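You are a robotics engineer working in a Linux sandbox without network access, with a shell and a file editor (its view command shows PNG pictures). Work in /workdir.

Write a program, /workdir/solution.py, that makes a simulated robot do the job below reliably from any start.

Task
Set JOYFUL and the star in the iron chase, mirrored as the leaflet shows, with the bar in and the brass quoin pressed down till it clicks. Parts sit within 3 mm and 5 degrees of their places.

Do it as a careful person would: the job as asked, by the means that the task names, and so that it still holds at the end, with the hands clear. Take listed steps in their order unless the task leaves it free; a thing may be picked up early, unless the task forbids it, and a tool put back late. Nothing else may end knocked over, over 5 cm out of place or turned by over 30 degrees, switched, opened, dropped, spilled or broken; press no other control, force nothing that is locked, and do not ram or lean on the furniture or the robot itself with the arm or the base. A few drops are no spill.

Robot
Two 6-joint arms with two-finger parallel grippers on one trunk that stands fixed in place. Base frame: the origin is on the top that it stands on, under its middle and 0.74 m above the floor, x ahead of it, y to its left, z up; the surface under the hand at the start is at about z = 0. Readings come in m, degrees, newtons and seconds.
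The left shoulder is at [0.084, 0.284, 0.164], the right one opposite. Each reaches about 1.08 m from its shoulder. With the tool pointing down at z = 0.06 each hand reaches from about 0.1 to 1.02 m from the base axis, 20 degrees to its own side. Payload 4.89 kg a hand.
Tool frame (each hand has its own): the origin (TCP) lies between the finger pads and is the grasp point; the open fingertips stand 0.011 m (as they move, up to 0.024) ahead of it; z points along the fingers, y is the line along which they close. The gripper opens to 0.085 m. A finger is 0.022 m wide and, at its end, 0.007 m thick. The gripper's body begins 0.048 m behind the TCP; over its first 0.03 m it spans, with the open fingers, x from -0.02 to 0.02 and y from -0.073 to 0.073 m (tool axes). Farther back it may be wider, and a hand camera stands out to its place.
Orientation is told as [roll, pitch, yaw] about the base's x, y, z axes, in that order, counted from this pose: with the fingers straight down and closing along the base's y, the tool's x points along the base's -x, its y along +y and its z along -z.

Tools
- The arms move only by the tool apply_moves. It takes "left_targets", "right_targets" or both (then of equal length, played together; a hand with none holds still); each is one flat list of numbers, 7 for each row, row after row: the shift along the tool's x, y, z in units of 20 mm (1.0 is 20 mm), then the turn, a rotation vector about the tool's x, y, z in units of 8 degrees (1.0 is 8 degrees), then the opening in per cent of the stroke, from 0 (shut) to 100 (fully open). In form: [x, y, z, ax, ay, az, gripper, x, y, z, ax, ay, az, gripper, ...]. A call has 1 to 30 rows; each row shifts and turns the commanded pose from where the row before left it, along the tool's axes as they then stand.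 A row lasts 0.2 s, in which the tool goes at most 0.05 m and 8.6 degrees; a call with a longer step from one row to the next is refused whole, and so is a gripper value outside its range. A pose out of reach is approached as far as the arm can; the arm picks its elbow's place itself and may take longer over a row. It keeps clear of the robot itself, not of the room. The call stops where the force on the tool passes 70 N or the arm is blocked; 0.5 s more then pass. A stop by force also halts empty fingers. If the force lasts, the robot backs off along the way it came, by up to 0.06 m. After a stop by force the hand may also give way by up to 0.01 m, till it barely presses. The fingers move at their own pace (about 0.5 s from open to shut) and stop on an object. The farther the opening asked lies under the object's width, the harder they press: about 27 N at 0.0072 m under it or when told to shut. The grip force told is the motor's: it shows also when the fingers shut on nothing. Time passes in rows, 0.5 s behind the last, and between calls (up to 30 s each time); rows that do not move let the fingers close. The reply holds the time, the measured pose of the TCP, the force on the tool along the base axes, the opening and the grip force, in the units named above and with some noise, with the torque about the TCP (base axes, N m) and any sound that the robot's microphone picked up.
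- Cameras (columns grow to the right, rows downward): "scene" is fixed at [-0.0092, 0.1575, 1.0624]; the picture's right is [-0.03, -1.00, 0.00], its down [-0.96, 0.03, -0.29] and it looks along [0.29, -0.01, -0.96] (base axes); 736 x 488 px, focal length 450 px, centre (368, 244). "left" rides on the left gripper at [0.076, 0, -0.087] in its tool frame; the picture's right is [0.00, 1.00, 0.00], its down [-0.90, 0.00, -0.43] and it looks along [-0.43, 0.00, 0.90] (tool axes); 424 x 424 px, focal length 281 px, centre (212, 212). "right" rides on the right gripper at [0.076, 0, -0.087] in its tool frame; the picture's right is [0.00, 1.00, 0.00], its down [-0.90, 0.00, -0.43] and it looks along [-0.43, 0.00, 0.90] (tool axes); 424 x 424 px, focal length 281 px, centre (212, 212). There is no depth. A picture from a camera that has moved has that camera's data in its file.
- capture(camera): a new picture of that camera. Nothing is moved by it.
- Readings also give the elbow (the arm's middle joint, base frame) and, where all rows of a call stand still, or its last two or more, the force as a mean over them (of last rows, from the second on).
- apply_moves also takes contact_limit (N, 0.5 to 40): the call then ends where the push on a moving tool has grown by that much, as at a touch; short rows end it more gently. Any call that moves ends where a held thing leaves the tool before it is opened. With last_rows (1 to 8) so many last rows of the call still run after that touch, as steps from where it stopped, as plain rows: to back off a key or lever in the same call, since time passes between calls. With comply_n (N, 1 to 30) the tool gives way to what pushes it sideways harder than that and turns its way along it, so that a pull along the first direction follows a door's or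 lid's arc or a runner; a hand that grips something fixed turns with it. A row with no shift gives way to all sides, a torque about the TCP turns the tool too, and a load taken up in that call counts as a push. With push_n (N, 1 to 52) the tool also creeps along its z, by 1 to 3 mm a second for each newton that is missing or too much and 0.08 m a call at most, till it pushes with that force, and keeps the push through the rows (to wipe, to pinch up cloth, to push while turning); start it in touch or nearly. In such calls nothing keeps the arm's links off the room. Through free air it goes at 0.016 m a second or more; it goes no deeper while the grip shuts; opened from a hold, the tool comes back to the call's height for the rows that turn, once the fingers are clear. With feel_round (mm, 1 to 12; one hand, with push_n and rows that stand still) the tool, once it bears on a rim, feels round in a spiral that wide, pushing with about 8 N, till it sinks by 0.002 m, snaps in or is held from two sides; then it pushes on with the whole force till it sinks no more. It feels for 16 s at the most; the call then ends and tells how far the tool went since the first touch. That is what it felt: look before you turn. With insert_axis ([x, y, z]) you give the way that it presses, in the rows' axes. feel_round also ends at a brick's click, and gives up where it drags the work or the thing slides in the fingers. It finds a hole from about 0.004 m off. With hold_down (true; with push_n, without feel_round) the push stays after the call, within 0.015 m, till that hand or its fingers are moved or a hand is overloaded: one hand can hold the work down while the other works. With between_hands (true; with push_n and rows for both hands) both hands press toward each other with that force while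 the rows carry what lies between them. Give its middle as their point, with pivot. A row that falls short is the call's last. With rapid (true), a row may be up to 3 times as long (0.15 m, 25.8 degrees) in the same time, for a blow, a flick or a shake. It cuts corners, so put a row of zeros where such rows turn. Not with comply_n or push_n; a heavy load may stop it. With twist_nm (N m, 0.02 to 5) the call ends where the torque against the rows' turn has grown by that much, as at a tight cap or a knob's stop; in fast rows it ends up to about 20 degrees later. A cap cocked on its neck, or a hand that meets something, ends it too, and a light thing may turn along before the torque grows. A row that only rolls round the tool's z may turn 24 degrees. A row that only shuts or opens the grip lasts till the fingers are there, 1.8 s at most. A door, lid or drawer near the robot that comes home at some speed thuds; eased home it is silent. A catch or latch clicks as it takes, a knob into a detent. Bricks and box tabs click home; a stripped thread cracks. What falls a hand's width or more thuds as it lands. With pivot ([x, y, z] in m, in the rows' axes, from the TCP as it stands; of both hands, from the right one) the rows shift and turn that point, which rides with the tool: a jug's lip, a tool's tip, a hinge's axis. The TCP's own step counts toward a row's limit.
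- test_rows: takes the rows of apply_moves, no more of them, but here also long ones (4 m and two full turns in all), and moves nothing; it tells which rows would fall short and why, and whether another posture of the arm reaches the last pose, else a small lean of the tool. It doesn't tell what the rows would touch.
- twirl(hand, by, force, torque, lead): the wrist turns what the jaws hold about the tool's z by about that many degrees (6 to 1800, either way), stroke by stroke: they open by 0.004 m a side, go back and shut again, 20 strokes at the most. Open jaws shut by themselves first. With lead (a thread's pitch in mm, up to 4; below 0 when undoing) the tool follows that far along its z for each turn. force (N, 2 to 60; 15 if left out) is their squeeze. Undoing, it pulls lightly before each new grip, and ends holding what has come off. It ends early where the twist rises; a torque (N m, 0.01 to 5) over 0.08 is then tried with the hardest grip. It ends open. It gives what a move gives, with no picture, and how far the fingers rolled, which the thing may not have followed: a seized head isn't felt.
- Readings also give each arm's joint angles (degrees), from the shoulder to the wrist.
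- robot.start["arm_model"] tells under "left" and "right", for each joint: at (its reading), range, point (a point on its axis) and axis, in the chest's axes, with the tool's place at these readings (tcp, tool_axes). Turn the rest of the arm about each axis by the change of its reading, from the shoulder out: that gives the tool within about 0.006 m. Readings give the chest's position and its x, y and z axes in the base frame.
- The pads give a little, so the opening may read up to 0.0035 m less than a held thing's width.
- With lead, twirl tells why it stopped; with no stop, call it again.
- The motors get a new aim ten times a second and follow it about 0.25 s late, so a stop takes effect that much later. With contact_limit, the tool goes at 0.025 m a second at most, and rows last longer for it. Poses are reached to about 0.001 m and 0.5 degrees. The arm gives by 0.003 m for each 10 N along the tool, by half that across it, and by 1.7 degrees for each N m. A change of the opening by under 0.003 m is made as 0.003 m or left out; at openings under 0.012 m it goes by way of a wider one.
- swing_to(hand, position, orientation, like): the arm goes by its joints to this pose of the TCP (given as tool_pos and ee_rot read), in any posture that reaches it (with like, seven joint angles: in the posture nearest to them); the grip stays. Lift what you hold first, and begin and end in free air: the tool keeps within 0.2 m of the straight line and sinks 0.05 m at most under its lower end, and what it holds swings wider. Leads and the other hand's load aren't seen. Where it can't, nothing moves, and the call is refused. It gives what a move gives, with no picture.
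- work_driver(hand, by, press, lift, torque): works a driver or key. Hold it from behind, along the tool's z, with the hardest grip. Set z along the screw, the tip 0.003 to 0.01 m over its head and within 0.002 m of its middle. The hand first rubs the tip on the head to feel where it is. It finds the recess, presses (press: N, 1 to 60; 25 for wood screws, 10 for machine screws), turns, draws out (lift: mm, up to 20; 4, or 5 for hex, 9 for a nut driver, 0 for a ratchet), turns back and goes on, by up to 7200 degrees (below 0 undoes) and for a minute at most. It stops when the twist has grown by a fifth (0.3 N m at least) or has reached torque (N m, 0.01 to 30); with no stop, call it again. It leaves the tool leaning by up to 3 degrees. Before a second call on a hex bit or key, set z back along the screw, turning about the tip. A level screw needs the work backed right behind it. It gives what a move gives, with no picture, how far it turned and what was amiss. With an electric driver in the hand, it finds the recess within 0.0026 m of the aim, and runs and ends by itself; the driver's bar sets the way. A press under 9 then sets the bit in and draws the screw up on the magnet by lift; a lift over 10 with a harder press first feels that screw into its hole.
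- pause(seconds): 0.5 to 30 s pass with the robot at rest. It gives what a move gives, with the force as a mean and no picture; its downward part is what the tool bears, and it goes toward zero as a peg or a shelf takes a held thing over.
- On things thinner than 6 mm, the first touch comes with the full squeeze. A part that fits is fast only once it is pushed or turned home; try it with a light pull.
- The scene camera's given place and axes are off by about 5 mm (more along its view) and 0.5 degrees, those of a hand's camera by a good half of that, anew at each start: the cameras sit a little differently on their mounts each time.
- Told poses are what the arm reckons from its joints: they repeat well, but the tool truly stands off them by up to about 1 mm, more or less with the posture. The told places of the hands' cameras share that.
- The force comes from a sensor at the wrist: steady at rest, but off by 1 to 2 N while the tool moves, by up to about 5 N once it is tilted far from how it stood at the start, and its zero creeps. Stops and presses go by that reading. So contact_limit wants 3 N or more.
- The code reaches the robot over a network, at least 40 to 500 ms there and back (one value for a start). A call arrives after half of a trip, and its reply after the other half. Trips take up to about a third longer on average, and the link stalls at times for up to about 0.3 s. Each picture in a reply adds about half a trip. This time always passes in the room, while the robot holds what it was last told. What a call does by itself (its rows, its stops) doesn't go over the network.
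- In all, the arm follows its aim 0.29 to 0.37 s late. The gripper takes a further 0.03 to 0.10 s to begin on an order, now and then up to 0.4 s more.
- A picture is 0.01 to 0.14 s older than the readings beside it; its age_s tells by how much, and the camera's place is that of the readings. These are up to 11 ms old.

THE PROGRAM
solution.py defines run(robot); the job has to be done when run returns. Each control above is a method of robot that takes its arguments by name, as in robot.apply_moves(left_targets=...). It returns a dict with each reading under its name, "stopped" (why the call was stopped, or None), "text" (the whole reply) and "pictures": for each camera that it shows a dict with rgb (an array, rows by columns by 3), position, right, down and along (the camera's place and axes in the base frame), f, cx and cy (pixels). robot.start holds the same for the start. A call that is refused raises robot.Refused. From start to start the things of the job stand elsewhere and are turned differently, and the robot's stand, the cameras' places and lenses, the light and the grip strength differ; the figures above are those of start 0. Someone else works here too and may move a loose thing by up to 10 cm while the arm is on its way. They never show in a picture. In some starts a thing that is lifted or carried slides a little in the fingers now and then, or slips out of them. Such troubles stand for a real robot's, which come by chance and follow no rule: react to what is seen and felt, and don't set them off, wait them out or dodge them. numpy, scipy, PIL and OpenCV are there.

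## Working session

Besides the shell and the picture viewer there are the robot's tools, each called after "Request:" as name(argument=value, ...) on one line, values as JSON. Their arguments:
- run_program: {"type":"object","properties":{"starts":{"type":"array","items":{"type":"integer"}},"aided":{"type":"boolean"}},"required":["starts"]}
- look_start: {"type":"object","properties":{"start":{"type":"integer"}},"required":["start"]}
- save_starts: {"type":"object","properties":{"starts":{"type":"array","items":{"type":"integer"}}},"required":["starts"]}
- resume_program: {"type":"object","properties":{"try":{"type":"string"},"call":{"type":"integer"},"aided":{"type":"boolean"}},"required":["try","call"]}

Start 0 reads:
time: 0.0
left_tool_pos: [0.5486, 0.369, 0.2663]
left_ee_rot: [0.0, 0.0, 0.0]
left_contact_force: [0.0, 0.0, 0.0]
left_wrist_torque: [0.0, 0.0, 0.0]
left_finger_gap: 0.0853
left_grip_force: 0.2
left_joint angles: [-9.9, -1.5, 0.0, 103.4, 101.9, 90.0, -9.9]
left_elbow: [0.05, 0.4111, 0.589]
right_tool_pos: [0.5583, -0.0547, 0.3203]
right_ee_rot: [0.0, 0.0, 0.0]
right_contact_force: [0.0, 0.0, 0.0]
right_wrist_torque: [0.0, 0.0, 0.0]
right_finger_gap: 0.0853
right_grip_force: 0.0
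right_joint angles: [23.7, 15.2, 0.0, 76.5, 91.7, 90.0, 23.7]
right_elbow: [0.159, -0.3692, 0.5739]
chest position: [0.0001, 0.0002, 0.1641]
chest axes: [[1.0, 0.0, 0.0], [0.0, 1.0, 0.0], [0.0, 0.0, 1.0]]
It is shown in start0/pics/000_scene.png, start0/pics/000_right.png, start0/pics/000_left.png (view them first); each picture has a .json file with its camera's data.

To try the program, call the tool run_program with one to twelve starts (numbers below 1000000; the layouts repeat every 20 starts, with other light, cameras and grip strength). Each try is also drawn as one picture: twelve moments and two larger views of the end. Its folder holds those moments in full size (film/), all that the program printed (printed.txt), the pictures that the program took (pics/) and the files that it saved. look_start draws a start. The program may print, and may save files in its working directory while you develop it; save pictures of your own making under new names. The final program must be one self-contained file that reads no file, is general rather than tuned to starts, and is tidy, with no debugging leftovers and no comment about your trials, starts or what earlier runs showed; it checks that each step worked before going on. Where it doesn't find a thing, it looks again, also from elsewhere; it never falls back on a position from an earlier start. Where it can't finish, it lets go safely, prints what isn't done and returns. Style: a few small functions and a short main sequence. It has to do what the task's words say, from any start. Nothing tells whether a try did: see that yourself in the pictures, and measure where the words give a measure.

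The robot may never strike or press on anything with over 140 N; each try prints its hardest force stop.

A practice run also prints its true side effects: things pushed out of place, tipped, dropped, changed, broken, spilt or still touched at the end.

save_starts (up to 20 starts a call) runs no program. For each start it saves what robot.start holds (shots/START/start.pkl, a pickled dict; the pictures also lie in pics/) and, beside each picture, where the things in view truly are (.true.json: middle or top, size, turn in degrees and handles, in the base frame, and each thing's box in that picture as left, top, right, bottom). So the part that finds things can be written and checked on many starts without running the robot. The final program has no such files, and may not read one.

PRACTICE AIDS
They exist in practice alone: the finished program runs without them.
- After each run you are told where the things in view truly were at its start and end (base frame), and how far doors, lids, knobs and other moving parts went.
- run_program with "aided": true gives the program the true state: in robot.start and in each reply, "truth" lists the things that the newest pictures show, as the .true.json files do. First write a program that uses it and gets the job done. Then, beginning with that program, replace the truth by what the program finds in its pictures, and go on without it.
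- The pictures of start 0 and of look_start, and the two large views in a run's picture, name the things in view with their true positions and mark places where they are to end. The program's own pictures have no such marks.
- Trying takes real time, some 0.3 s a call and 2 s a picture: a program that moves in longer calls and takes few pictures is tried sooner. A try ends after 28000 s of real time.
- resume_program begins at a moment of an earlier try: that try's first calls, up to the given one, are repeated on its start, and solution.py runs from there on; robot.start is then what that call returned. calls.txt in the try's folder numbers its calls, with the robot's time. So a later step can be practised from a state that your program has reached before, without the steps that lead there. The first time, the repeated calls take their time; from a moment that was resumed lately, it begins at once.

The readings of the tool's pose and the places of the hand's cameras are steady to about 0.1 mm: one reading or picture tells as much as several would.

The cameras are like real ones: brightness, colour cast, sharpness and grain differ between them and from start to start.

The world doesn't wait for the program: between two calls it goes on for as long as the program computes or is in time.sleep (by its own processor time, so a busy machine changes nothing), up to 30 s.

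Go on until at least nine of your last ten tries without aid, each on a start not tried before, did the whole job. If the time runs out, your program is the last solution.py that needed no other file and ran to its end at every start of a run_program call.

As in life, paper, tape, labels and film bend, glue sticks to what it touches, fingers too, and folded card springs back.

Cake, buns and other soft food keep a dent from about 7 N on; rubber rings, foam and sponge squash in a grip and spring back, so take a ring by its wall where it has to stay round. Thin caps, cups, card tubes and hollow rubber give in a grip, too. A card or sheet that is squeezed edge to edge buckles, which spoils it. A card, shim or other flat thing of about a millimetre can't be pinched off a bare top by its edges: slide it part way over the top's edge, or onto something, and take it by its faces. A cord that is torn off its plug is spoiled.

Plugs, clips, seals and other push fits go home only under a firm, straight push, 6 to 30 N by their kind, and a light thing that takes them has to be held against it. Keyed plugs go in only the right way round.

```bash
cd /workdir; ls -laR . | head -50; cat start0/pics/*.json; nproc; python3 -V
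```

```text
.:
total 16
drwxr-xr-x  4 agent agent 4096 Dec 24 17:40 .
drwxr-xr-x 22 root  root  4096 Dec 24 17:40 ..
drwxr-xr-x  2 agent agent 4096 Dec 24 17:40 pics
drwxr-xr-x  3 agent agent 4096 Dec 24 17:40 start0

./pics:
total 8
drwxr-xr-x 2 agent agent 4096 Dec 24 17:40 .
drwxr-xr-x 4 agent agent 4096 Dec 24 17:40 ..

./start0:
total 12
drwxr-xr-x 3 agent agent 4096 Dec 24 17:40 .
drwxr-xr-x 4 agent agent 4096 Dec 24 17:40 ..
drwxr-xr-x 2 agent agent 4096 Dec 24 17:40 pics

./start0/pics:
total 1084
drwxr-xr-x 2 agent agent   4096 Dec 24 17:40 .
drwxr-xr-x 3 agent agent   4096 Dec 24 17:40 ..
-rw-r--r-- 1 agent agent    191 Jan  1  1970 000_left.json
-rw-r--r-- 1 agent agent 254531 Jan  1  1970 000_left.png
-rw-r--r-- 1 agent agent    194 Jan  1  1970 000_right.json
-rw-r--r-- 1 agent agent 230563 Jan  1  1970 000_right.png
-rw-r--r-- 1 agent agent    200 Jan  1  1970 000_scene.json
-rw-r--r-- 1 agent agent 595856 Jan  1  1970 000_scene.png
{"position": [0.472, 0.3682, 0.3537], "right": [-0.0004, 1.0, 0.0], "down": [0.9021, 0.0004, 0.4315], "along": [0.4315, 0.0002, -0.9021], "f": 280.9, "cx": 212.0, "cy": 212.0, "age_s": 0.019}{"position": [0.4813, -0.0553, 0.4071], "right": [-0.0004, 1.0, -0.0], "down": [0.9023, 0.0004, 0.4311], "along": [0.4311, 0.0001, -0.9023], "f": 280.9, "cx": 212.0, "cy": 212.0, "age_s": 0.027}{"position": [-0.0092, 0.1575, 1.0624], "right": [-0.0311, -0.9995, 0.0], "down": [-0.9576, 0.0298, -0.2864], "along": [0.2863, -0.0089, -0.9581], "f": 450.1, "cx": 368.0, "cy": 244.0, "age_s": 0.035}2
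Python 3.13.15
```

View /workdir/start0/pics/000_scene.png

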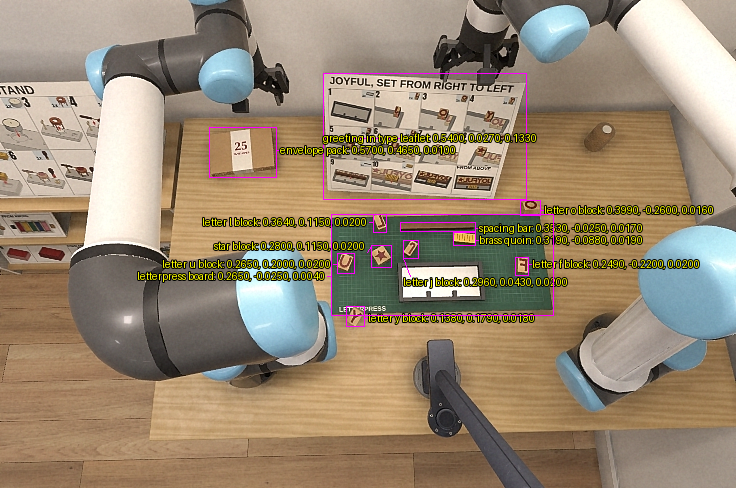

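View /workdir/start0/pics/000_right.png

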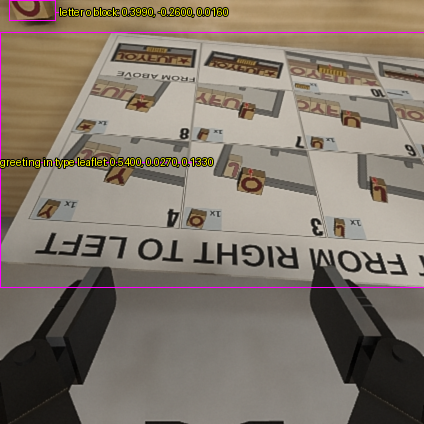

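View /workdir/start0/pics/000_left.png

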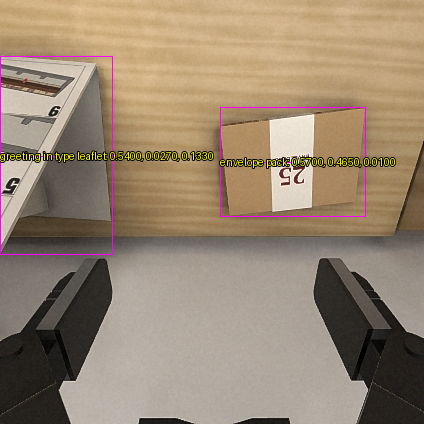

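Request:
save_starts(starts=[0,1,2,3,4,5,6,7,8,9,10,11,12,13,14,15,16,17,18,19])

```text
shots/0: start.pkl, pics/000_scene.true.json, pics/000_right.true.json, pics/000_left.true.json
shots/1: start.pkl, pics/000_scene.true.json, pics/000_right.true.json, pics/000_left.true.json
shots/2: start.pkl, pics/000_scene.true.json, pics/000_right.true.json, pics/000_left.true.json
shots/3: start.pkl, pics/000_scene.true.json, pics/000_right.true.json, pics/000_left.true.json
shots/4: start.pkl, pics/000_scene.true.json, pics/000_right.true.json, pics/000_left.true.json
shots/5: start.pkl, pics/000_scene.true.json, pics/000_right.true.json, pics/000_left.true.json
shots/6: start.pkl, pics/000_scene.true.json, pics/000_right.true.json, pics/000_left.true.json
shots/7: start.pkl, pics/000_scene.true.json, pics/000_right.true.json, pics/000_left.true.json
shots/8: start.pkl, pics/000_scene.true.json, pics/000_right.true.json, pics/000_left.true.json
shots/9: start.pkl, pics/000_scene.true.json, pics/000_right.true.json, pics/000_left.true.json
shots/10: start.pkl, pics/000_scene.true.json, pics/000_right.true.json, pics/000_left.true.json
shots/11: start.pkl, pics/000_scene.true.json, pics/000_right.true.json, pics/000_left.true.json
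shots/12: start.pkl, pics/000_scene.true.json, pics/000_right.true.json, pics/000_left.true.json
shots/13: start.pkl, pics/000_scene.true.json, pics/000_right.true.json, pics/000_left.true.json
shots/14: start.pkl, pics/000_scene.true.json, pics/000_right.true.json, pics/000_left.true.json
shots/15: start.pkl, pics/000_scene.true.json, pics/000_right.true.json, pics/000_left.true.json
shots/16: start.pkl, pics/000_scene.true.json, pics/000_right.true.json, pics/000_left.true.json
shots/17: start.pkl, pics/000_scene.true.json, pics/000_right.true.json, pics/000_left.true.json
shots/18: start.pkl, pics/000_scene.true.json, pics/000_right.true.json, pics/000_left.true.json
start 19: the simulator could not run this start; take another
```

Request:
look_start(start=1)

```text
time: 0.0
left_tool_pos: [0.5763, 0.314, 0.2799]
left_ee_rot: [0.0, 0.0, 0.0]
left_contact_force: [0.0, 0.0, 0.0]
left_wrist_torque: [0.0, 0.0, 0.0]
left_finger_gap: 0.0853
left_grip_force: 0.0
left_joint angles: [-3.1, 3.2, 0.0, 96.6, 99.7, 90.0, -3.1]
left_elbow: [0.0839, 0.414, 0.588]
right_tool_pos: [0.574, -0.1992, 0.3318]
right_ee_rot: [0.0, 0.0, 0.0]
right_contact_force: [0.0, 0.0, 0.0]
right_wrist_torque: [0.0, 0.0, 0.0]
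right_finger_gap: 0.0853
right_grip_force: 0.1
right_joint angles: [9.4, 6.9, 0.0, 84.8, 91.8, 90.0, 9.4]
right_elbow: [0.1101, -0.4051, 0.5861]
chest position: [-0.0002, 0.0, 0.1641]
chest axes: [[1.0, 0.0, 0.0], [0.0, 1.0, 0.0], [0.0, 0.0, 1.0]]
pictures: runs/002_start1/pics/000_scene.png, runs/002_start1/pics/000_right.png, runs/002_start1/pics/000_left.png
```

```bash
cd /workdir; ls shots/0 shots/0/pics; cat shots/0/pics/000_scene.true.json; python3 -c "
import pickle
d=pickle.load(open('shots/0/start.pkl','rb'))
for k,v in d.items():
    if k=='pictures':
        for c,p in v.items(): print(c,{a:(b if a!='rgb' else b.shape) for a,b in p.items()})
    else: print(k,repr(v))
"
```

```text
shots/0:
pics
start.pkl

shots/0/pics:
000_left.json
000_left.png
000_left.true.json
000_right.json
000_right.png
000_right.true.json
000_scene.json
000_scene.png
000_scene.true.json
{"time_s": 0.0, "things": [{"name": "letter j block", "centre": [0.296, 0.043, 0.02], "size": [0.018, 0.036, 0.023], "yaw": 55.0, "tilt": 0, "foot_top_z": [0.008, 0.031], "box": [403, 240, 418, 258]}, {"name": "letter o block", "centre": [0.399, -0.26, 0.016], "size": [0.03, 0.036, 0.023], "yaw": -177.0, "tilt": 20, "foot_top_z": [0.0, 0.032], "box": [520, 200, 540, 215]}, {"name": "letter y block", "centre": [0.138, 0.179, 0.018], "size": [0.026, 0.036, 0.023], "yaw": -121.0, "tilt": 20, "foot_top_z": [0.0, 0.036], "box": [346, 306, 364, 326]}, {"name": "letter f block", "centre": [0.249, -0.22, 0.02], "size": [0.023, 0.036, 0.023], "yaw": -99.0, "tilt": 0, "foot_top_z": [0.008, 0.031], "box": [515, 257, 528, 275]}, {"name": "letter u block", "centre": [0.265, 0.2, 0.02], "size": [0.028, 0.036, 0.023], "yaw": -113.0, "tilt": 0, "foot_top_z": [0.008, 0.031], "box": [337, 253, 354, 273]}, {"name": "letter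 l block", "centre": [0.364, 0.115, 0.02], "size": [0.02, 0.036, 0.023], "yaw": -70.0, "tilt": 0, "foot_top_z": [0.008, 0.031], "box": [373, 214, 386, 232]}, {"name": "star block", "centre": [0.28, 0.115, 0.02], "size": [0.034, 0.036, 0.023], "yaw": -60.0, "tilt": 0, "foot_top_z": [0.008, 0.031], "box": [371, 245, 391, 267]}, {"name": "spacing bar", "centre": [0.353, -0.025, 0.017], "size": [0.18, 0.014, 0.018], "yaw": -90.0, "tilt": 0, "foot_top_z": [0.008, 0.026], "box": [400, 222, 475, 231]}, {"name": "brass quoin", "centre": [0.319, -0.088, 0.019], "size": [0.05, 0.022, 0.021], "yaw": 83.0, "tilt": 0, "foot_top_z": [0.008, 0.029], "box": [453, 232, 475, 245]}, {"name": "greeting in type leaflet", "centre": [0.54, 0.027, 0.133], "size": [0.42, 0.193, 0.265], "yaw": -94.0, "tilt": 0, "foot_top_z": [0.0, 0.265], "box": [323, 73, 526, 199]}, {"name": "envelope pack", "centre": [0.57, 0.465, 0.01], "size": [0.162, 0.114, 0.02], "yaw": -83.0, "tilt": 0, "foot_top_z": [0.0, 0.02], "box": [209, 127, 276, 177]}, {"name": "letterpress board", "centre": [0.265, -0.025, 0.004], "size": [0.52, 0.24, 0.008], "yaw": -90.0, "tilt": 0, "foot_top_z": [0.0, 0.008], "box": [331, 214, 553, 315]}]}stopped None
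text 'time: 0.0\nleft_tool_pos: [0.5486, 0.369, 0.2663]\nleft_ee_rot: [0.0, 0.0, 0.0]\nleft_contact_force: [0.0, 0.0, 0.0]\nleft_wrist_torque: [0.0, 0.0, 0.0]\nleft_finger_gap: 0.0853\nleft_grip_force: 0.2\nleft_joint angles: [-9.9, -1.5, 0.0, 103.4, 101.9, 90.0, -9.9]\nleft_elbow: [0.05, 0.4111, 0.589]\nright_tool_pos: [0.5583, -0.0547, 0.3203]\nright_ee_rot: [0.0, 0.0, 0.0]\nright_contact_force: [0.0, 0.0, 0.0]\nright_wrist_torque: [0.0, 0.0, 0.0]\nright_finger_gap: 0.0853\nright_grip_force: 0.0\nright_joint angles: [23.7, 15.2, 0.0, 76.5, 91.7, 90.0, 23.7]\nright_elbow: [0.159, -0.3692, 0.5739]\nchest position: [0.0001, 0.0002, 0.1641]\nchest axes: [[1.0, 0.0, 0.0], [0.0, 1.0, 0.0], [0.0, 0.0, 1.0]]'
time 0.0
left_tool_pos [0.5486, 0.369, 0.2663]
left_ee_rot [0.0, 0.0, 0.0]
left_contact_force [0.0, 0.0, 0.0]
left_wrist_torque [0.0, 0.0, 0.0]
left_finger_gap 0.0853
left_grip_force 0.2
left_joint angles [-9.9, -1.5, 0.0, 103.4, 101.9, 90.0, -9.9]
left_elbow [0.05, 0.4111, 0.589]
right_tool_pos [0.5583, -0.0547, 0.3203]
right_ee_rot [0.0, 0.0, 0.0]
right_contact_force [0.0, 0.0, 0.0]
right_wrist_torque [0.0, 0.0, 0.0]
right_finger_gap 0.0853
right_grip_force 0.0
right_joint angles [23.7, 15.2, 0.0, 76.5, 91.7, 90.0, 23.7]
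right_elbow [0.159, -0.3692, 0.5739]
chest position [0.0001, 0.0002, 0.1641]
chest axes [[1.0, 0.0, 0.0], [0.0, 1.0, 0.0], [0.0, 0.0, 1.0]]
scene {'position': array([-0.0092,  0.1575,  1.0624]), 'right': array([-0.0311, -0.9995,  0.    ]), 'down': array([-0.9576,  0.0298, -0.2864]), 'along': array([ 0.2863, -0.0089, -0.9581]), 'f': 450.1, 'cx': 368.0, 'cy': 244.0, 'age_s': 0.035, 'rgb': (488, 736, 3)}
right {'position': array([ 0.4813, -0.0553,  0.4071]), 'right': array([-4.e-04,  1.e+00, -0.e+00]), 'down': array([9.023e-01, 4.000e-04, 4.311e-01]), 'along': array([ 4.311e-01,  1.000e-04, -9.023e-01]), 'f': 280.9, 'cx': 212.0, 'cy': 212.0, 'age_s': 0.027, 'rgb': (424, 424, 3)}
left {'position': array([0.472 , 0.3682, 0.3537]), 'right': array([-4.e-04,  1.e+00,  0.e+00]), 'down': array([9.021e-01, 4.000e-04, 4.315e-01]), 'along': array([ 4.315e-01,  2.000e-04, -9.021e-01]), 'f': 280.9, 'cx': 212.0, 'cy': 212.0, 'age_s': 0.019, 'rgb': (424, 424, 3)}
arm_model {'left': {'at': [-9.89, -1.51, 0.0, 103.37, 101.89, 89.99, -9.9], 'range': [[-170.0, 170.0], [-95.0, 112.0], [0.0, 0.0], [2.0, 164.0], [-66.0, 273.0], [-170.0, 170.0], [-175.0, 175.0]], 'point': [[0.06, 0.42, 0.0], [0.0837, 0.2841, 0.0], [0.0837, 0.2841, 0.0], [0.0501, 0.4112, 0.4249], [0.4281, 0.4771, 0.3443], [0.4499, 0.3519, 0.3443], [0.5485, 0.3691, 0.2444]], 'axis': [[0.0, 0.0, -1.0], [-0.1717, 0.9851, 0.0], [0.0, 0.0, 0.0], [-0.1717, 0.9851, 0.0], [0.1717, -0.9851, 0.0], [0.9851, 0.1717, 0.0006], [-0.0006, 0.0001, 1.0]], 'slides': [False, False, False, False, False, False, False], 'tcp': [0.5486, 0.3691, 0.1024], 'tool_axes': [[-1.0, 0.0002, -0.0006], [0.0002, 1.0, -0.0001], [0.0006, -0.0001, -1.0]]}, 'right': {'at': [23.72, 15.2, 0.0, 76.55, 91.74, 90.0, 23.72], 'range': [[-170.0, 170.0], [-95.0, 112.0], [0.0, 0.0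], [2.0, 164.0], [-66.0, 273.0], [-170.0, 170.0], [-175.0, 175.0]], 'point': [[0.06, -0.42, 0.0], [0.0045, -0.2937, 0.0], [0.0045, -0.2937, 0.0], [0.1592, -0.3688, 0.4102], [0.5179, -0.2112, 0.3983], [0.4668, -0.0949, 0.3983], [0.5583, -0.0547, 0.2983]], 'axis': [[0.0, 0.0, 1.0], [-0.4023, 0.9155, 0.0], [0.0, 0.0, 0.0], [-0.4023, 0.9155, 0.0], [0.4023, -0.9155, 0.0], [-0.9155, -0.4023, 0.0], [0.0, 0.0, -1.0]], 'slides': [False, False, False, False, False, False, False], 'tcp': [0.5584, -0.0547, 0.1562], 'tool_axes': [[-1.0, 0.0, 0.0], [0.0, 1.0, 0.0], [0.0, 0.0, -1.0]]}}
```

View /workdir/runs/002_start1/pics/000_scene.png

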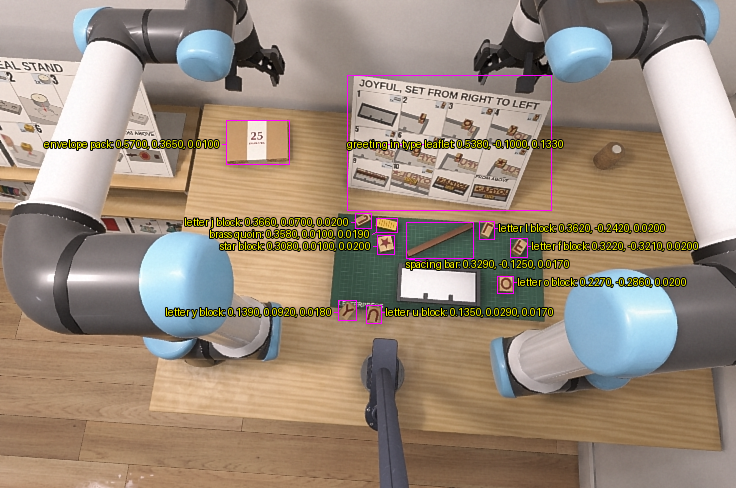

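```bash
cd /workdir; python3 -c "
import json,pickle
for s in range(19):
    d=json.load(open(f'shots/{s}/pics/000_scene.true.json'))
    st=pickle.load(open(f'shots/{s}/start.pkl','rb'))
    print('---',s,st['left_tool_pos'],st['right_tool_pos'],st['scene']['position'] if 'scene' in st else st['pictures']['scene']['position'], [k for k in d if k not in ('things','time_s')])
    for t in d['things']:
        print('  ',t['name'][:18].ljust(18),t['centre'],t['yaw'],t['tilt'],t['foot_top_z'],{k:v for k,v in t.items() if k not in('name','centre','yaw','tilt','size','foot_top_z','box')} or '')
"
```

```text
--- 0 [0.5486, 0.369, 0.2663] [0.5583, -0.0547, 0.3203] [-0.0092  0.1575  1.0624] []
   letter j block     [0.296, 0.043, 0.02] 55.0 0 [0.008, 0.031] 
   letter o block     [0.399, -0.26, 0.016] -177.0 20 [0.0, 0.032] 
   letter y block     [0.138, 0.179, 0.018] -121.0 20 [0.0, 0.036] 
   letter f block     [0.249, -0.22, 0.02] -99.0 0 [0.008, 0.031] 
   letter u block     [0.265, 0.2, 0.02] -113.0 0 [0.008, 0.031] 
   letter l block     [0.364, 0.115, 0.02] -70.0 0 [0.008, 0.031] 
   star block         [0.28, 0.115, 0.02] -60.0 0 [0.008, 0.031] 
   spacing bar        [0.353, -0.025, 0.017] -90.0 0 [0.008, 0.026] 
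   brass quoin        [0.319, -0.088, 0.019] 83.0 0 [0.008, 0.029] 
   greeting in type l [0.54, 0.027, 0.133] -94.0 0 [0.0, 0.265] 
   envelope pack      [0.57, 0.465, 0.01] -83.0 0 [0.0, 0.02] 
   letterpress board  [0.265, -0.025, 0.004] -90.0 0 [0.0, 0.008] 
--- 1 [0.5763, 0.314, 0.2799] [0.574, -0.1992, 0.3318] [0.0167 0.0417 1.0927] []
   letter j block     [0.366, 0.07, 0.02] 32.0 0 [0.008, 0.031] 
   letter o block     [0.227, -0.286, 0.02] -90.0 0 [0.008, 0.031] 
   letter y block     [0.139, 0.092, 0.018] -123.0 21 [0.0, 0.037] 
   letter f block     [0.322, -0.321, 0.02] 59.0 0 [0.008, 0.031] 
   letter u block     [0.135, 0.029, 0.017] 80.0 18 [0.0, 0.034] 
   letter l block     [0.362, -0.242, 0.02] 66.0 0 [0.008, 0.031] 
   star block         [0.308, 0.01, 0.02] 107.0 0 [0.008, 0.031] 
   spacing bar        [0.329, -0.125, 0.017] -61.0 0 [0.008, 0.026] 
   brass quoin        [0.358, 0.01, 0.019] 80.0 0 [0.008, 0.029] 
   greeting in type l [0.538, -0.1, 0.133] -95.0 0 [0.0, 0.265] 
   envelope pack      [0.57, 0.365, 0.01] -83.0 0 [0.0, 0.02] 
--- 2 [0.5474, 0.273, 0.2596] [0.5927, -0.2671, 0.2837] [-0.1603  0.1681  1.314 ] []
   letter j block     [0.431, -0.001, 0.02] 72.0 0 [0.008, 0.031] 
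   letter o block     [0.184, -0.226, 0.017] -90.0 19 [0.0, 0.034] 
   letter y block     [0.222, 0.14, 0.02] -101.0 0 [0.008, 0.031] 
   letter f block     [0.325, -0.24, 0.02] -10.0 0 [0.008, 0.031] 
   letter u block     [0.403, 0.246, 0.017] 31.0 16 [0.0, 0.034] 
   letter l block     [0.382, -0.236, 0.02] 68.0 0 [0.008, 0.031] 
   star block         [0.42, -0.151, 0.02] -56.0 0 [0.008, 0.031] 
   spacing bar        [0.363, -0.014, 0.017] -104.0 0 [0.008, 0.026] 
   brass quoin        [0.313, -0.189, 0.019] 174.0 0 [0.008, 0.029] 
   greeting in type l [0.606, 0.02, 0.133] -88.0 0 [0.0, 0.265] 
   jute twine         [0.63, -0.455, 0.037] 90.0 0 [0.0, 0.074] 
   envelope pack      [0.62, 0.465, 0.01] -83.0 0 [0.0, 0.02] 
--- 3 [0.5029, 0.3587, 0.2557] [0.5534, -0.0916, 0.3031] [ 0.0326 -0.5948  0.6931] []
   letter j block     [0.274, 0.106, 0.02] 106.0 0 [0.008, 0.031] 
   letter o block     [0.201, 0.064, 0.02] -163.0 0 [0.008, 0.031] 
   letter y block     [0.352, 0.183, 0.02] 31.0 0 [0.008, 0.031] 
   letter f block     [0.266, -0.243, 0.02] -121.0 0 [0.008, 0.031] 
   letter u block     [0.295, 0.182, 0.02] 47.0 0 [0.008, 0.031] 
   letter l block     [0.362, -0.2, 0.02] -128.0 0 [0.008, 0.031] 
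   star block         [0.371, 0.078, 0.02] -180.0 0 [0.008, 0.031] 
   spacing bar        [0.394, -0.059, 0.014] 97.0 20 [0.0, 0.029] 
   brass quoin        [0.301, -0.075, 0.019] -90.0 0 [0.008, 0.029] 
   greeting in type l [0.548, -0.009, 0.133] -90.0 0 [0.0, 0.265] 
   envelope pack      [0.57, 0.415, 0.01] -83.0 0 [0.0, 0.02] 
   letterpress board  [0.265, -0.075, 0.004] -90.0 0 [0.0, 0.008] 
   iron chase         [0.215, -0.075, 0.017] -90.0 0 [0.008, 0.025] 
--- 4 [0.5428, 0.1426, 0.2777] [0.5821, -0.3775, 0.3244] [-0.0649 -0.6971  0.7197] []
   letter j block     [0.426, -0.014, 0.02] 169.0 0 [0.008, 0.031] 
   letter y block     [0.335, 0.078, 0.02] 175.0 0 [0.008, 0.031] 
   letter f block     [0.344, -0.229, 0.02] -74.0 0 [0.008, 0.031] 
   letter l block     [0.377, -0.3, 0.02] -10.0 0 [0.008, 0.031] 
   star block         [0.305, -0.005, 0.02] 67.0 0 [0.008, 0.031] 
   spacing bar        [0.403, -0.175, 0.017] -90.0 0 [0.008, 0.026] 
   brass quoin        [0.357, -0.104, 0.019] -62.0 0 [0.008, 0.029] 
   greeting in type l [0.583, -0.164, 0.133] -89.0 0 [0.0, 0.265] 
   envelope pack      [0.62, 0.315, 0.01] -83.0 0 [0.0, 0.02] 
   jute twine         [0.63, -0.605, 0.037] 90.0 0 [0.0, 0.074] 
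--- 5 [0.5705, 0.3811, 0.314] [0.5476, -0.1223, 0.3293] [0.0628 0.8837 0.4462] []
   letter j block     [0.397, 0.162, 0.02] -135.0 0 [0.008, 0.031] 
   letter o block     [0.221, -0.246, 0.02] 83.0 0 [0.008, 0.031] 
   letter y block     [0.256, 0.149, 0.02] 147.0 0 [0.008, 0.031] 
   letter f block     [0.302, -0.241, 0.02] 125.0 0 [0.008, 0.031] 
   letter u block     [0.365, 0.23, 0.02] -9.0 0 [0.008, 0.031] 
   letter l block     [0.346, -0.099, 0.02] -30.0 0 [0.008, 0.031] 
   star block         [0.345, 0.062, 0.02] 96.0 0 [0.008, 0.031] 
   spacing bar        [0.403, -0.025, 0.017] -90.0 0 [0.008, 0.026] 
   brass quoin        [0.351, -0.025, 0.019] -90.0 0 [0.008, 0.029] 
   greeting in type l [0.579, 0.043, 0.133] -90.0 0 [0.0, 0.265] 
   envelope pack      [0.62, 0.465, 0.01] -83.0 0 [0.0, 0.02] 
   letterpress board  [0.315, -0.025, 0.004] -90.0 0 [0.0, 0.008] 
   iron chase         [0.265, -0.025, 0.017] -90.0 0 [0.008, 0.025] 
--- 6 [0.5409, 0.3678, 0.2553] [0.5525, -0.0983, 0.2727] [-0.1344  0.1231  1.029 ] []
   letter j block     [0.254, 0.077, 0.02] 162.0 0 [0.008, 0.031] 
   letter o block     [0.116, -0.261, 0.02] -14.0 0 [0.008, 0.031] 
   letter y block     [0.232, 0.163, 0.02] -35.0 0 [0.008, 0.031] 
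   letter f block     [0.344, -0.29, 0.017] 86.0 20 [0.0, 0.035] 
   letter u block     [0.14, 0.171, 0.02] -132.0 0 [0.008, 0.031] 
   letter l block     [0.254, -0.233, 0.02] -155.0 0 [0.008, 0.031] 
   star block         [0.25, 0.01, 0.02] -93.0 0 [0.008, 0.031] 
   spacing bar        [0.303, -0.075, 0.017] -90.0 0 [0.008, 0.026] 
   brass quoin        [0.251, -0.075, 0.019] -90.0 0 [0.008, 0.029] 
   envelope pack      [0.52, 0.415, 0.01] -83.0 0 [0.0, 0.02] 
   greeting in type l [0.483, 0.053, 0.133] -94.0 0 [0.0, 0.265] 
   letterpress board  [0.215, -0.075, 0.004] -90.0 0 [0.0, 0.008] 
--- 7 [0.6678, 0.2861, 0.2625] [0.5374, -0.164, 0.3419] [-0.1017 -0.0191  0.8382] []
   letter j block     [0.353, -0.021, 0.02] -129.0 0 [0.008, 0.031] 
   letter o block     [0.316, -0.346, 0.017] -137.0 15 [0.0, 0.035] 
   letter y block     [0.208, 0.071, 0.02] -74.0 0 [0.008, 0.031] 
   letter f block     [0.322, -0.236, 0.02] 85.0 0 [0.008, 0.031] 
   letter u block     [0.197, 0.179, 0.02] 46.0 0 [0.008, 0.031] 
   letter l block     [0.42, -0.236, 0.02] -167.0 0 [0.008, 0.031] 
   star block         [0.384, 0.077, 0.02] -134.0 0 [0.008, 0.031] 
   spacing bar        [0.403, -0.075, 0.017] -90.0 0 [0.008, 0.026] 
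   brass quoin        [0.343, -0.11, 0.019] -107.0 0 [0.008, 0.029] 
   greeting in type l [0.577, -0.072, 0.133] -87.0 0 [0.0, 0.265] 
   envelope pack      [0.62, 0.415, 0.01] -83.0 0 [0.0, 0.02] 
   letterpress board  [0.315, -0.075, 0.004] -90.0 0 [0.0, 0.008] 
   iron chase         [0.265, -0.075, 0.017] -90.0 0 [0.008, 0.025] 
--- 8 [0.4449, 0.5439, 0.3139] [0.5597, -0.0413, 0.3263] [ 0.0189 -0.131   1.0541] []
   letter j block     [0.302, 0.183, 0.02] -110.0 0 [0.008, 0.031] 
   letter o block     [0.394, -0.284, 0.02] -40.0 0 [0.008, 0.031] 
   letter y block     [0.276, 0.134, 0.02] -120.0 0 [0.008, 0.031] 
   letter f block     [0.298, -0.162, 0.02] 157.0 0 [0.008, 0.031] 
   letter u block     [0.188, 0.212, 0.018] -84.0 23 [0.0, 0.036] 
   letter l block     [0.361, -0.083, 0.02] -114.0 0 [0.008, 0.031] 
   star block         [0.392, 0.127, 0.02] 135.0 0 [0.008, 0.031] 
   spacing bar        [0.403, -0.025, 0.017] -90.0 0 [0.008, 0.026] 
   brass quoin        [0.327, 0.126, 0.019] -82.0 0 [0.008, 0.029] 
   greeting in type l [0.596, -0.087, 0.133] -95.0 0 [0.0, 0.265] 
   envelope pack      [0.62, 0.465, 0.01] -83.0 0 [0.0, 0.02] 
   letterpress board  [0.315, -0.025, 0.004] -90.0 0 [0.0, 0.008] 
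   iron chase         [0.265, -0.025, 0.017] -90.0 0 [0.008, 0.025] 
--- 9 [0.546, 0.3241, 0.2507] [0.5758, -0.2437, 0.3136] [-0.0994 -0.0291  0.8433] []
   letter j block     [0.427, 0.063, 0.02] 37.0 0 [0.008, 0.031] 
   letter o block     [0.27, -0.294, 0.02] 76.0 0 [0.008, 0.031] 
   letter y block     [0.245, 0.058, 0.02] 96.0 0 [0.008, 0.031] 
   letter f block     [0.34, -0.309, 0.02] -24.0 0 [0.008, 0.031] 
   letter u block     [0.204, 0.131, 0.02] -165.0 0 [0.008, 0.031] 
   letter l block     [0.445, -0.255, 0.017] -37.0 20 [0.0, 0.034] 
   star block         [0.301, 0.091, 0.02] 105.0 0 [0.008, 0.031] 
   spacing bar        [0.403, -0.125, 0.017] -90.0 0 [0.008, 0.026] 
   brass quoin        [0.354, -0.151, 0.019] 136.0 0 [0.008, 0.029] 
   envelope pack      [0.62, 0.365, 0.01] -83.0 0 [0.0, 0.02] 
   greeting in type l [0.591, -0.103, 0.133] -87.0 0 [0.0, 0.265] 
   jute twine         [0.63, -0.555, 0.037] 90.0 0 [0.0, 0.074] 
   letterpress board  [0.315, -0.125, 0.004] -90.0 0 [0.0, 0.008] 
   iron chase         [0.265, -0.125, 0.017] -90.0 0 [0.008, 0.025] 
--- 10 [0.5422, 0.1439, 0.299] [0.5545, -0.3357, 0.3241] [ 0.0725 -0.1978  1.0375] []
   letter j block     [0.463, -0.02, 0.009] -90.0 90 [0.0, 0.018] 
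   letter o block     [0.223, -0.423, 0.02] 6.0 0 [0.008, 0.031] 
   letter y block     [0.207, 0.002, 0.02] -67.0 0 [0.008, 0.031] 
   letter f block     [0.325, -0.325, 0.02] -170.0 0 [0.008, 0.031] 
   letter u block     [0.337, 0.076, 0.02] -178.0 0 [0.008, 0.031] 
   letter l block     [0.419, -0.379, 0.02] -120.0 0 [0.008, 0.031] 
   star block         [0.302, 0.015, 0.02] -136.0 0 [0.008, 0.031] 
   spacing bar        [0.403, -0.175, 0.017] -90.0 0 [0.008, 0.026] 
   brass quoin        [0.349, -0.093, 0.019] 88.0 0 [0.008, 0.029] 
   greeting in type l [0.59, -0.164, 0.133] -84.0 0 [0.0, 0.265] 
   envelope pack      [0.62, 0.315, 0.01] -83.0 0 [0.0, 0.02] 
   jute twine         [0.63, -0.605, 0.037] 90.0 0 [0.0, 0.074] 
   letterpress board  [0.315, -0.175, 0.004] -90.0 0 [0.0, 0.008] 
--- 11 [0.6799, 0.3673, 0.2907] [0.5494, -0.1149, 0.2591] [0.064  0.0024 1.0961] []
   letter j block     [0.296, 0.127, 0.02] -16.0 0 [0.008, 0.031] 
   letter o block     [0.383, -0.307, 0.02] -164.0 0 [0.008, 0.031] 
   letter y block     [0.245, 0.07, 0.02] 80.0 0 [0.008, 0.031] 
   letter f block     [0.457, -0.28, 0.012] -142.0 90 [0.0, 0.023] 
   letter u block     [0.237, 0.155, 0.02] -21.0 0 [0.008, 0.031] 
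   letter l block     [0.326, -0.244, 0.02] 177.0 0 [0.008, 0.031] 
   star block         [0.359, 0.052, 0.02] -65.0 0 [0.008, 0.031] 
   spacing bar        [0.447, 0.016, 0.009] -92.0 0 [0.0, 0.018] 
   brass quoin        [0.351, -0.075, 0.019] -90.0 0 [0.008, 0.029] 
   greeting in type l [0.586, -0.107, 0.133] -95.0 0 [0.0, 0.265] 
   envelope pack      [0.62, 0.415, 0.01] -83.0 0 [0.0, 0.02] 
   letterpress board  [0.315, -0.075, 0.004] -90.0 0 [0.0, 0.008] 
   iron chase         [0.265, -0.075, 0.017] -90.0 0 [0.008, 0.025] 
--- 12 [0.6475, 0.3173, 0.2922] [0.5384, -0.1583, 0.3404] [0.0665 0.0436 1.1061] []
   letter j block     [0.404, 0.082, 0.02] -78.0 0 [0.008, 0.031] 
   letter o block     [0.21, -0.359, 0.02] -125.0 0 [0.008, 0.031] 
   letter y block     [0.209, 0.058, 0.02] 80.0 0 [0.008, 0.031] 
   letter f block     [0.434, -0.315, 0.02] -14.0 0 [0.008, 0.031] 
   letter u block     [0.208, 0.115, 0.02] -69.0 0 [0.008, 0.031] 
   letter l block     [0.351, -0.269, 0.02] 164.0 0 [0.008, 0.031] 
   star block         [0.352, -0.066, 0.02] 168.0 0 [0.008, 0.031] 
   spacing bar        [0.418, -0.168, 0.017] -74.0 0 [0.008, 0.026] 
   brass quoin        [0.409, 0.016, 0.019] 172.0 0 [0.008, 0.029] 
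   greeting in type l [0.603, -0.053, 0.133] -93.0 0 [0.0, 0.265] 
   envelope pack      [0.62, 0.365, 0.01] -83.0 0 [0.0, 0.02] 
   letterpress board  [0.315, -0.125, 0.004] -90.0 0 [0.0, 0.008] 
   iron chase         [0.265, -0.125, 0.017] -90.0 0 [0.008, 0.025] 
--- 13 [0.4687, 0.4596, 0.2545] [0.5559, -0.0763, 0.2594] [-0.0081  0.0647  1.0468] []
   letter j block     [0.314, 0.154, 0.02] 125.0 0 [0.008, 0.031] 
   letter o block     [0.44, -0.266, 0.019] -151.0 22 [0.0, 0.038] 
   letter y block     [0.231, 0.128, 0.02] -143.0 0 [0.008, 0.031] 
   letter f block     [0.362, -0.113, 0.02] 25.0 0 [0.008, 0.031] 
   letter u block     [0.223, 0.181, 0.02] -84.0 0 [0.008, 0.031] 
   letter l block     [0.418, -0.171, 0.02] 149.0 0 [0.008, 0.031] 
   star block         [0.409, 0.112, 0.02] 132.0 0 [0.008, 0.031] 
   spacing bar        [0.403, -0.025, 0.017] -90.0 0 [0.008, 0.026] 
   brass quoin        [0.341, 0.013, 0.019] -85.0 0 [0.008, 0.029] 
   greeting in type l [0.587, -0.001, 0.133] -97.0 0 [0.0, 0.265] 
   envelope pack      [0.62, 0.465, 0.01] -83.0 0 [0.0, 0.02] 
   letterpress board  [0.315, -0.025, 0.004] -90.0 0 [0.0, 0.008] 
   iron chase         [0.265, -0.025, 0.017] -90.0 0 [0.008, 0.025] 
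   jute twine         [0.63, -0.455, 0.037] 90.0 0 [0.0, 0.074] 
--- 14 [0.4868, 0.2795, 0.306] [0.5297, -0.1842, 0.3544] [0.0301 0.6689 0.66  ] []
   letter j block     [0.414, -0.162, 0.02] -11.0 0 [0.008, 0.031] 
   letter o block     [0.222, -0.285, 0.02] -32.0 0 [0.008, 0.031] 
   letter y block     [0.185, 0.062, 0.017] 46.0 17 [0.0, 0.035] 
   letter f block     [0.362, -0.283, 0.02] 45.0 0 [0.008, 0.031] 
   letter u block     [0.294, 0.17, 0.02] 93.0 0 [0.008, 0.031] 
   letter l block     [0.364, -0.228, 0.02] 72.0 0 [0.008, 0.031] 
   star block         [0.392, 0.061, 0.02] 176.0 0 [0.008, 0.031] 
   spacing bar        [0.454, -0.267, 0.009] 93.0 0 [0.0, 0.018] 
   brass quoin        [0.315, 0.07, 0.019] -16.0 0 [0.008, 0.029] 
   greeting in type l [0.601, -0.076, 0.133] -90.0 0 [0.0, 0.265] 
   envelope pack      [0.62, 0.415, 0.01] -83.0 0 [0.0, 0.02] 
   letterpress board  [0.315, -0.075, 0.004] -90.0 0 [0.0, 0.008] 
   iron chase         [0.265, -0.075, 0.017] -90.0 0 [0.008, 0.025] 
--- 15 [0.5089, 0.2368, 0.3323] [0.5298, -0.184, 0.3506] [-0.0217  0.0641  1.0139] []
   letter j block     [0.353, 0.079, 0.02] 7.0 0 [0.008, 0.031] 
   letter o block     [0.255, -0.356, 0.02] -22.0 0 [0.008, 0.031] 
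   letter y block     [0.21, 0.123, 0.02] 25.0 0 [0.008, 0.031] 
   letter f block     [0.325, -0.34, 0.02] -10.0 0 [0.008, 0.031] 
   letter u block     [0.42, 0.15, 0.016] -77.0 24 [0.0, 0.032] 
   letter l block     [0.388, -0.313, 0.02] 29.0 0 [0.008, 0.031] 
   star block         [0.364, 0.027, 0.02] -175.0 0 [0.008, 0.031] 
   spacing bar        [0.403, -0.125, 0.017] -90.0 0 [0.008, 0.026] 
   brass quoin        [0.34, -0.22, 0.019] 92.0 0 [0.008, 0.029] 
   greeting in type l [0.576, -0.07, 0.133] -93.0 0 [0.0, 0.265] 
   envelope pack      [0.62, 0.365, 0.01] -83.0 0 [0.0, 0.02] 
   letterpress board  [0.315, -0.125, 0.004] -90.0 0 [0.0, 0.008] 
   iron chase         [0.265, -0.125, 0.017] -90.0 0 [0.008, 0.025] 
--- 16 [0.5908, 0.4911, 0.2776] [0.5579, -0.0525, 0.3443] [-0.0975 -0.0102  0.8397] []
   letter j block     [0.342, 0.174, 0.02] 179.0 0 [0.008, 0.031] 
   letter o block     [0.25, -0.267, 0.02] -85.0 0 [0.008, 0.031] 
   letter y block     [0.205, 0.125, 0.02] 168.0 0 [0.008, 0.031] 
   letter f block     [0.432, -0.204, 0.02] -28.0 0 [0.008, 0.031] 
   letter u block     [0.221, 0.203, 0.02] -41.0 0 [0.008, 0.031] 
   letter l block     [0.303, -0.164, 0.02] -94.0 0 [0.008, 0.031] 
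   star block         [0.355, 0.096, 0.02] 46.0 0 [0.008, 0.031] 
   spacing bar        [0.403, -0.025, 0.017] -90.0 0 [0.008, 0.026] 
   brass quoin        [0.351, -0.025, 0.019] -90.0 0 [0.008, 0.029] 
   envelope pack      [0.62, 0.465, 0.01] -83.0 0 [0.0, 0.02] 
   greeting in type l [0.576, 0.048, 0.133] -93.0 0 [0.0, 0.265] 
   letterpress board  [0.315, -0.025, 0.004] -90.0 0 [0.0, 0.008] 
   iron chase         [0.265, -0.025, 0.017] -90.0 0 [0.008, 0.025] 
--- 17 [0.4761, 0.2973, 0.3273] [0.5452, -0.1317, 0.3262] [-0.0229  0.4547  0.8337] []
   letter j block     [0.365, -0.027, 0.02] 168.0 0 [0.008, 0.031] 
   letter o block     [0.408, -0.334, 0.02] -163.0 0 [0.008, 0.031] 
   letter y block     [0.245, 0.07, 0.02] 80.0 0 [0.008, 0.031] 
   letter f block     [0.362, -0.097, 0.02] -91.0 0 [0.008, 0.031] 
   letter u block     [0.315, 0.175, 0.02] -44.0 0 [0.008, 0.031] 
   letter l block     [0.422, -0.27, 0.02] -34.0 0 [0.008, 0.031] 
   star block         [0.359, 0.037, 0.02] 94.0 0 [0.008, 0.031] 
   spacing bar        [0.403, -0.075, 0.017] -90.0 0 [0.008, 0.026] 
   brass quoin        [0.312, 0.1, 0.019] 90.0 0 [0.008, 0.029] 
   greeting in type l [0.569, 0.032, 0.133] -91.0 0 [0.0, 0.265] 
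   envelope pack      [0.62, 0.415, 0.01] -83.0 0 [0.0, 0.02] 
   letterpress board  [0.315, -0.075, 0.004] -90.0 0 [0.0, 0.008] 
   iron chase         [0.265, -0.075, 0.017] -90.0 0 [0.008, 0.025] 
--- 18 [0.4581, 0.456, 0.335] [0.5613, -0.009, 0.3051] [-0.0832 -0.0192  0.9894] []
   letter j block     [0.298, 0.187, 0.02] -43.0 0 [0.008, 0.031] 
   letter o block     [0.133, -0.185, 0.017] -102.0 16 [0.0, 0.034] 
   letter y block     [0.158, 0.13, 0.02] -157.0 0 [0.008, 0.031] 
   letter f block     [0.274, -0.189, 0.02] 29.0 0 [0.008, 0.031] 
   letter u block     [0.327, 0.247, 0.017] 171.0 17 [0.0, 0.034] 
   letter l block     [0.297, -0.072, 0.02] 86.0 0 [0.008, 0.031] 
   star block         [0.326, 0.095, 0.02] 88.0 0 [0.008, 0.031] 
   spacing bar        [0.353, -0.025, 0.017] -90.0 0 [0.008, 0.026] 
   brass quoin        [0.383, 0.107, 0.019] -143.0 0 [0.008, 0.029] 
   greeting in type l [0.533, -0.061, 0.133] -90.0 0 [0.0, 0.265] 
   envelope pack      [0.57, 0.465, 0.01] -83.0 0 [0.0, 0.02] 
   letterpress board  [0.265, -0.025, 0.004] -90.0 0 [0.0, 0.008] 
```

```bash
cd /workdir; mkdir -p tmp; python3 -c "
import pickle,cv2,numpy as np
ims=[]
for s in range(19):
    st=pickle.load(open(f'shots/{s}/start.pkl','rb'))
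    ims.append(st['scene']['rgb'] if 'scene' in st else st['pictures']['scene']['rgb'])
cv2.imwrite('tmp/s0.png',cv2.resize(ims[0][60:340,310:570,::-1],None,fx=4.5,fy=4.5,interpolation=cv2.INTER_CUBIC))
ims.append(ims[0]*0)
g=np.vstack([np.hstack([cv2.resize(i,None,fx=.6,fy=.6,interpolation=cv2.INTER_AREA) for i in ims[r*4:r*4+4]]) for r in range(5)])
cv2.imwrite('tmp/all.png',g[:,:,::-1])
"
```

```text
(no output)
```

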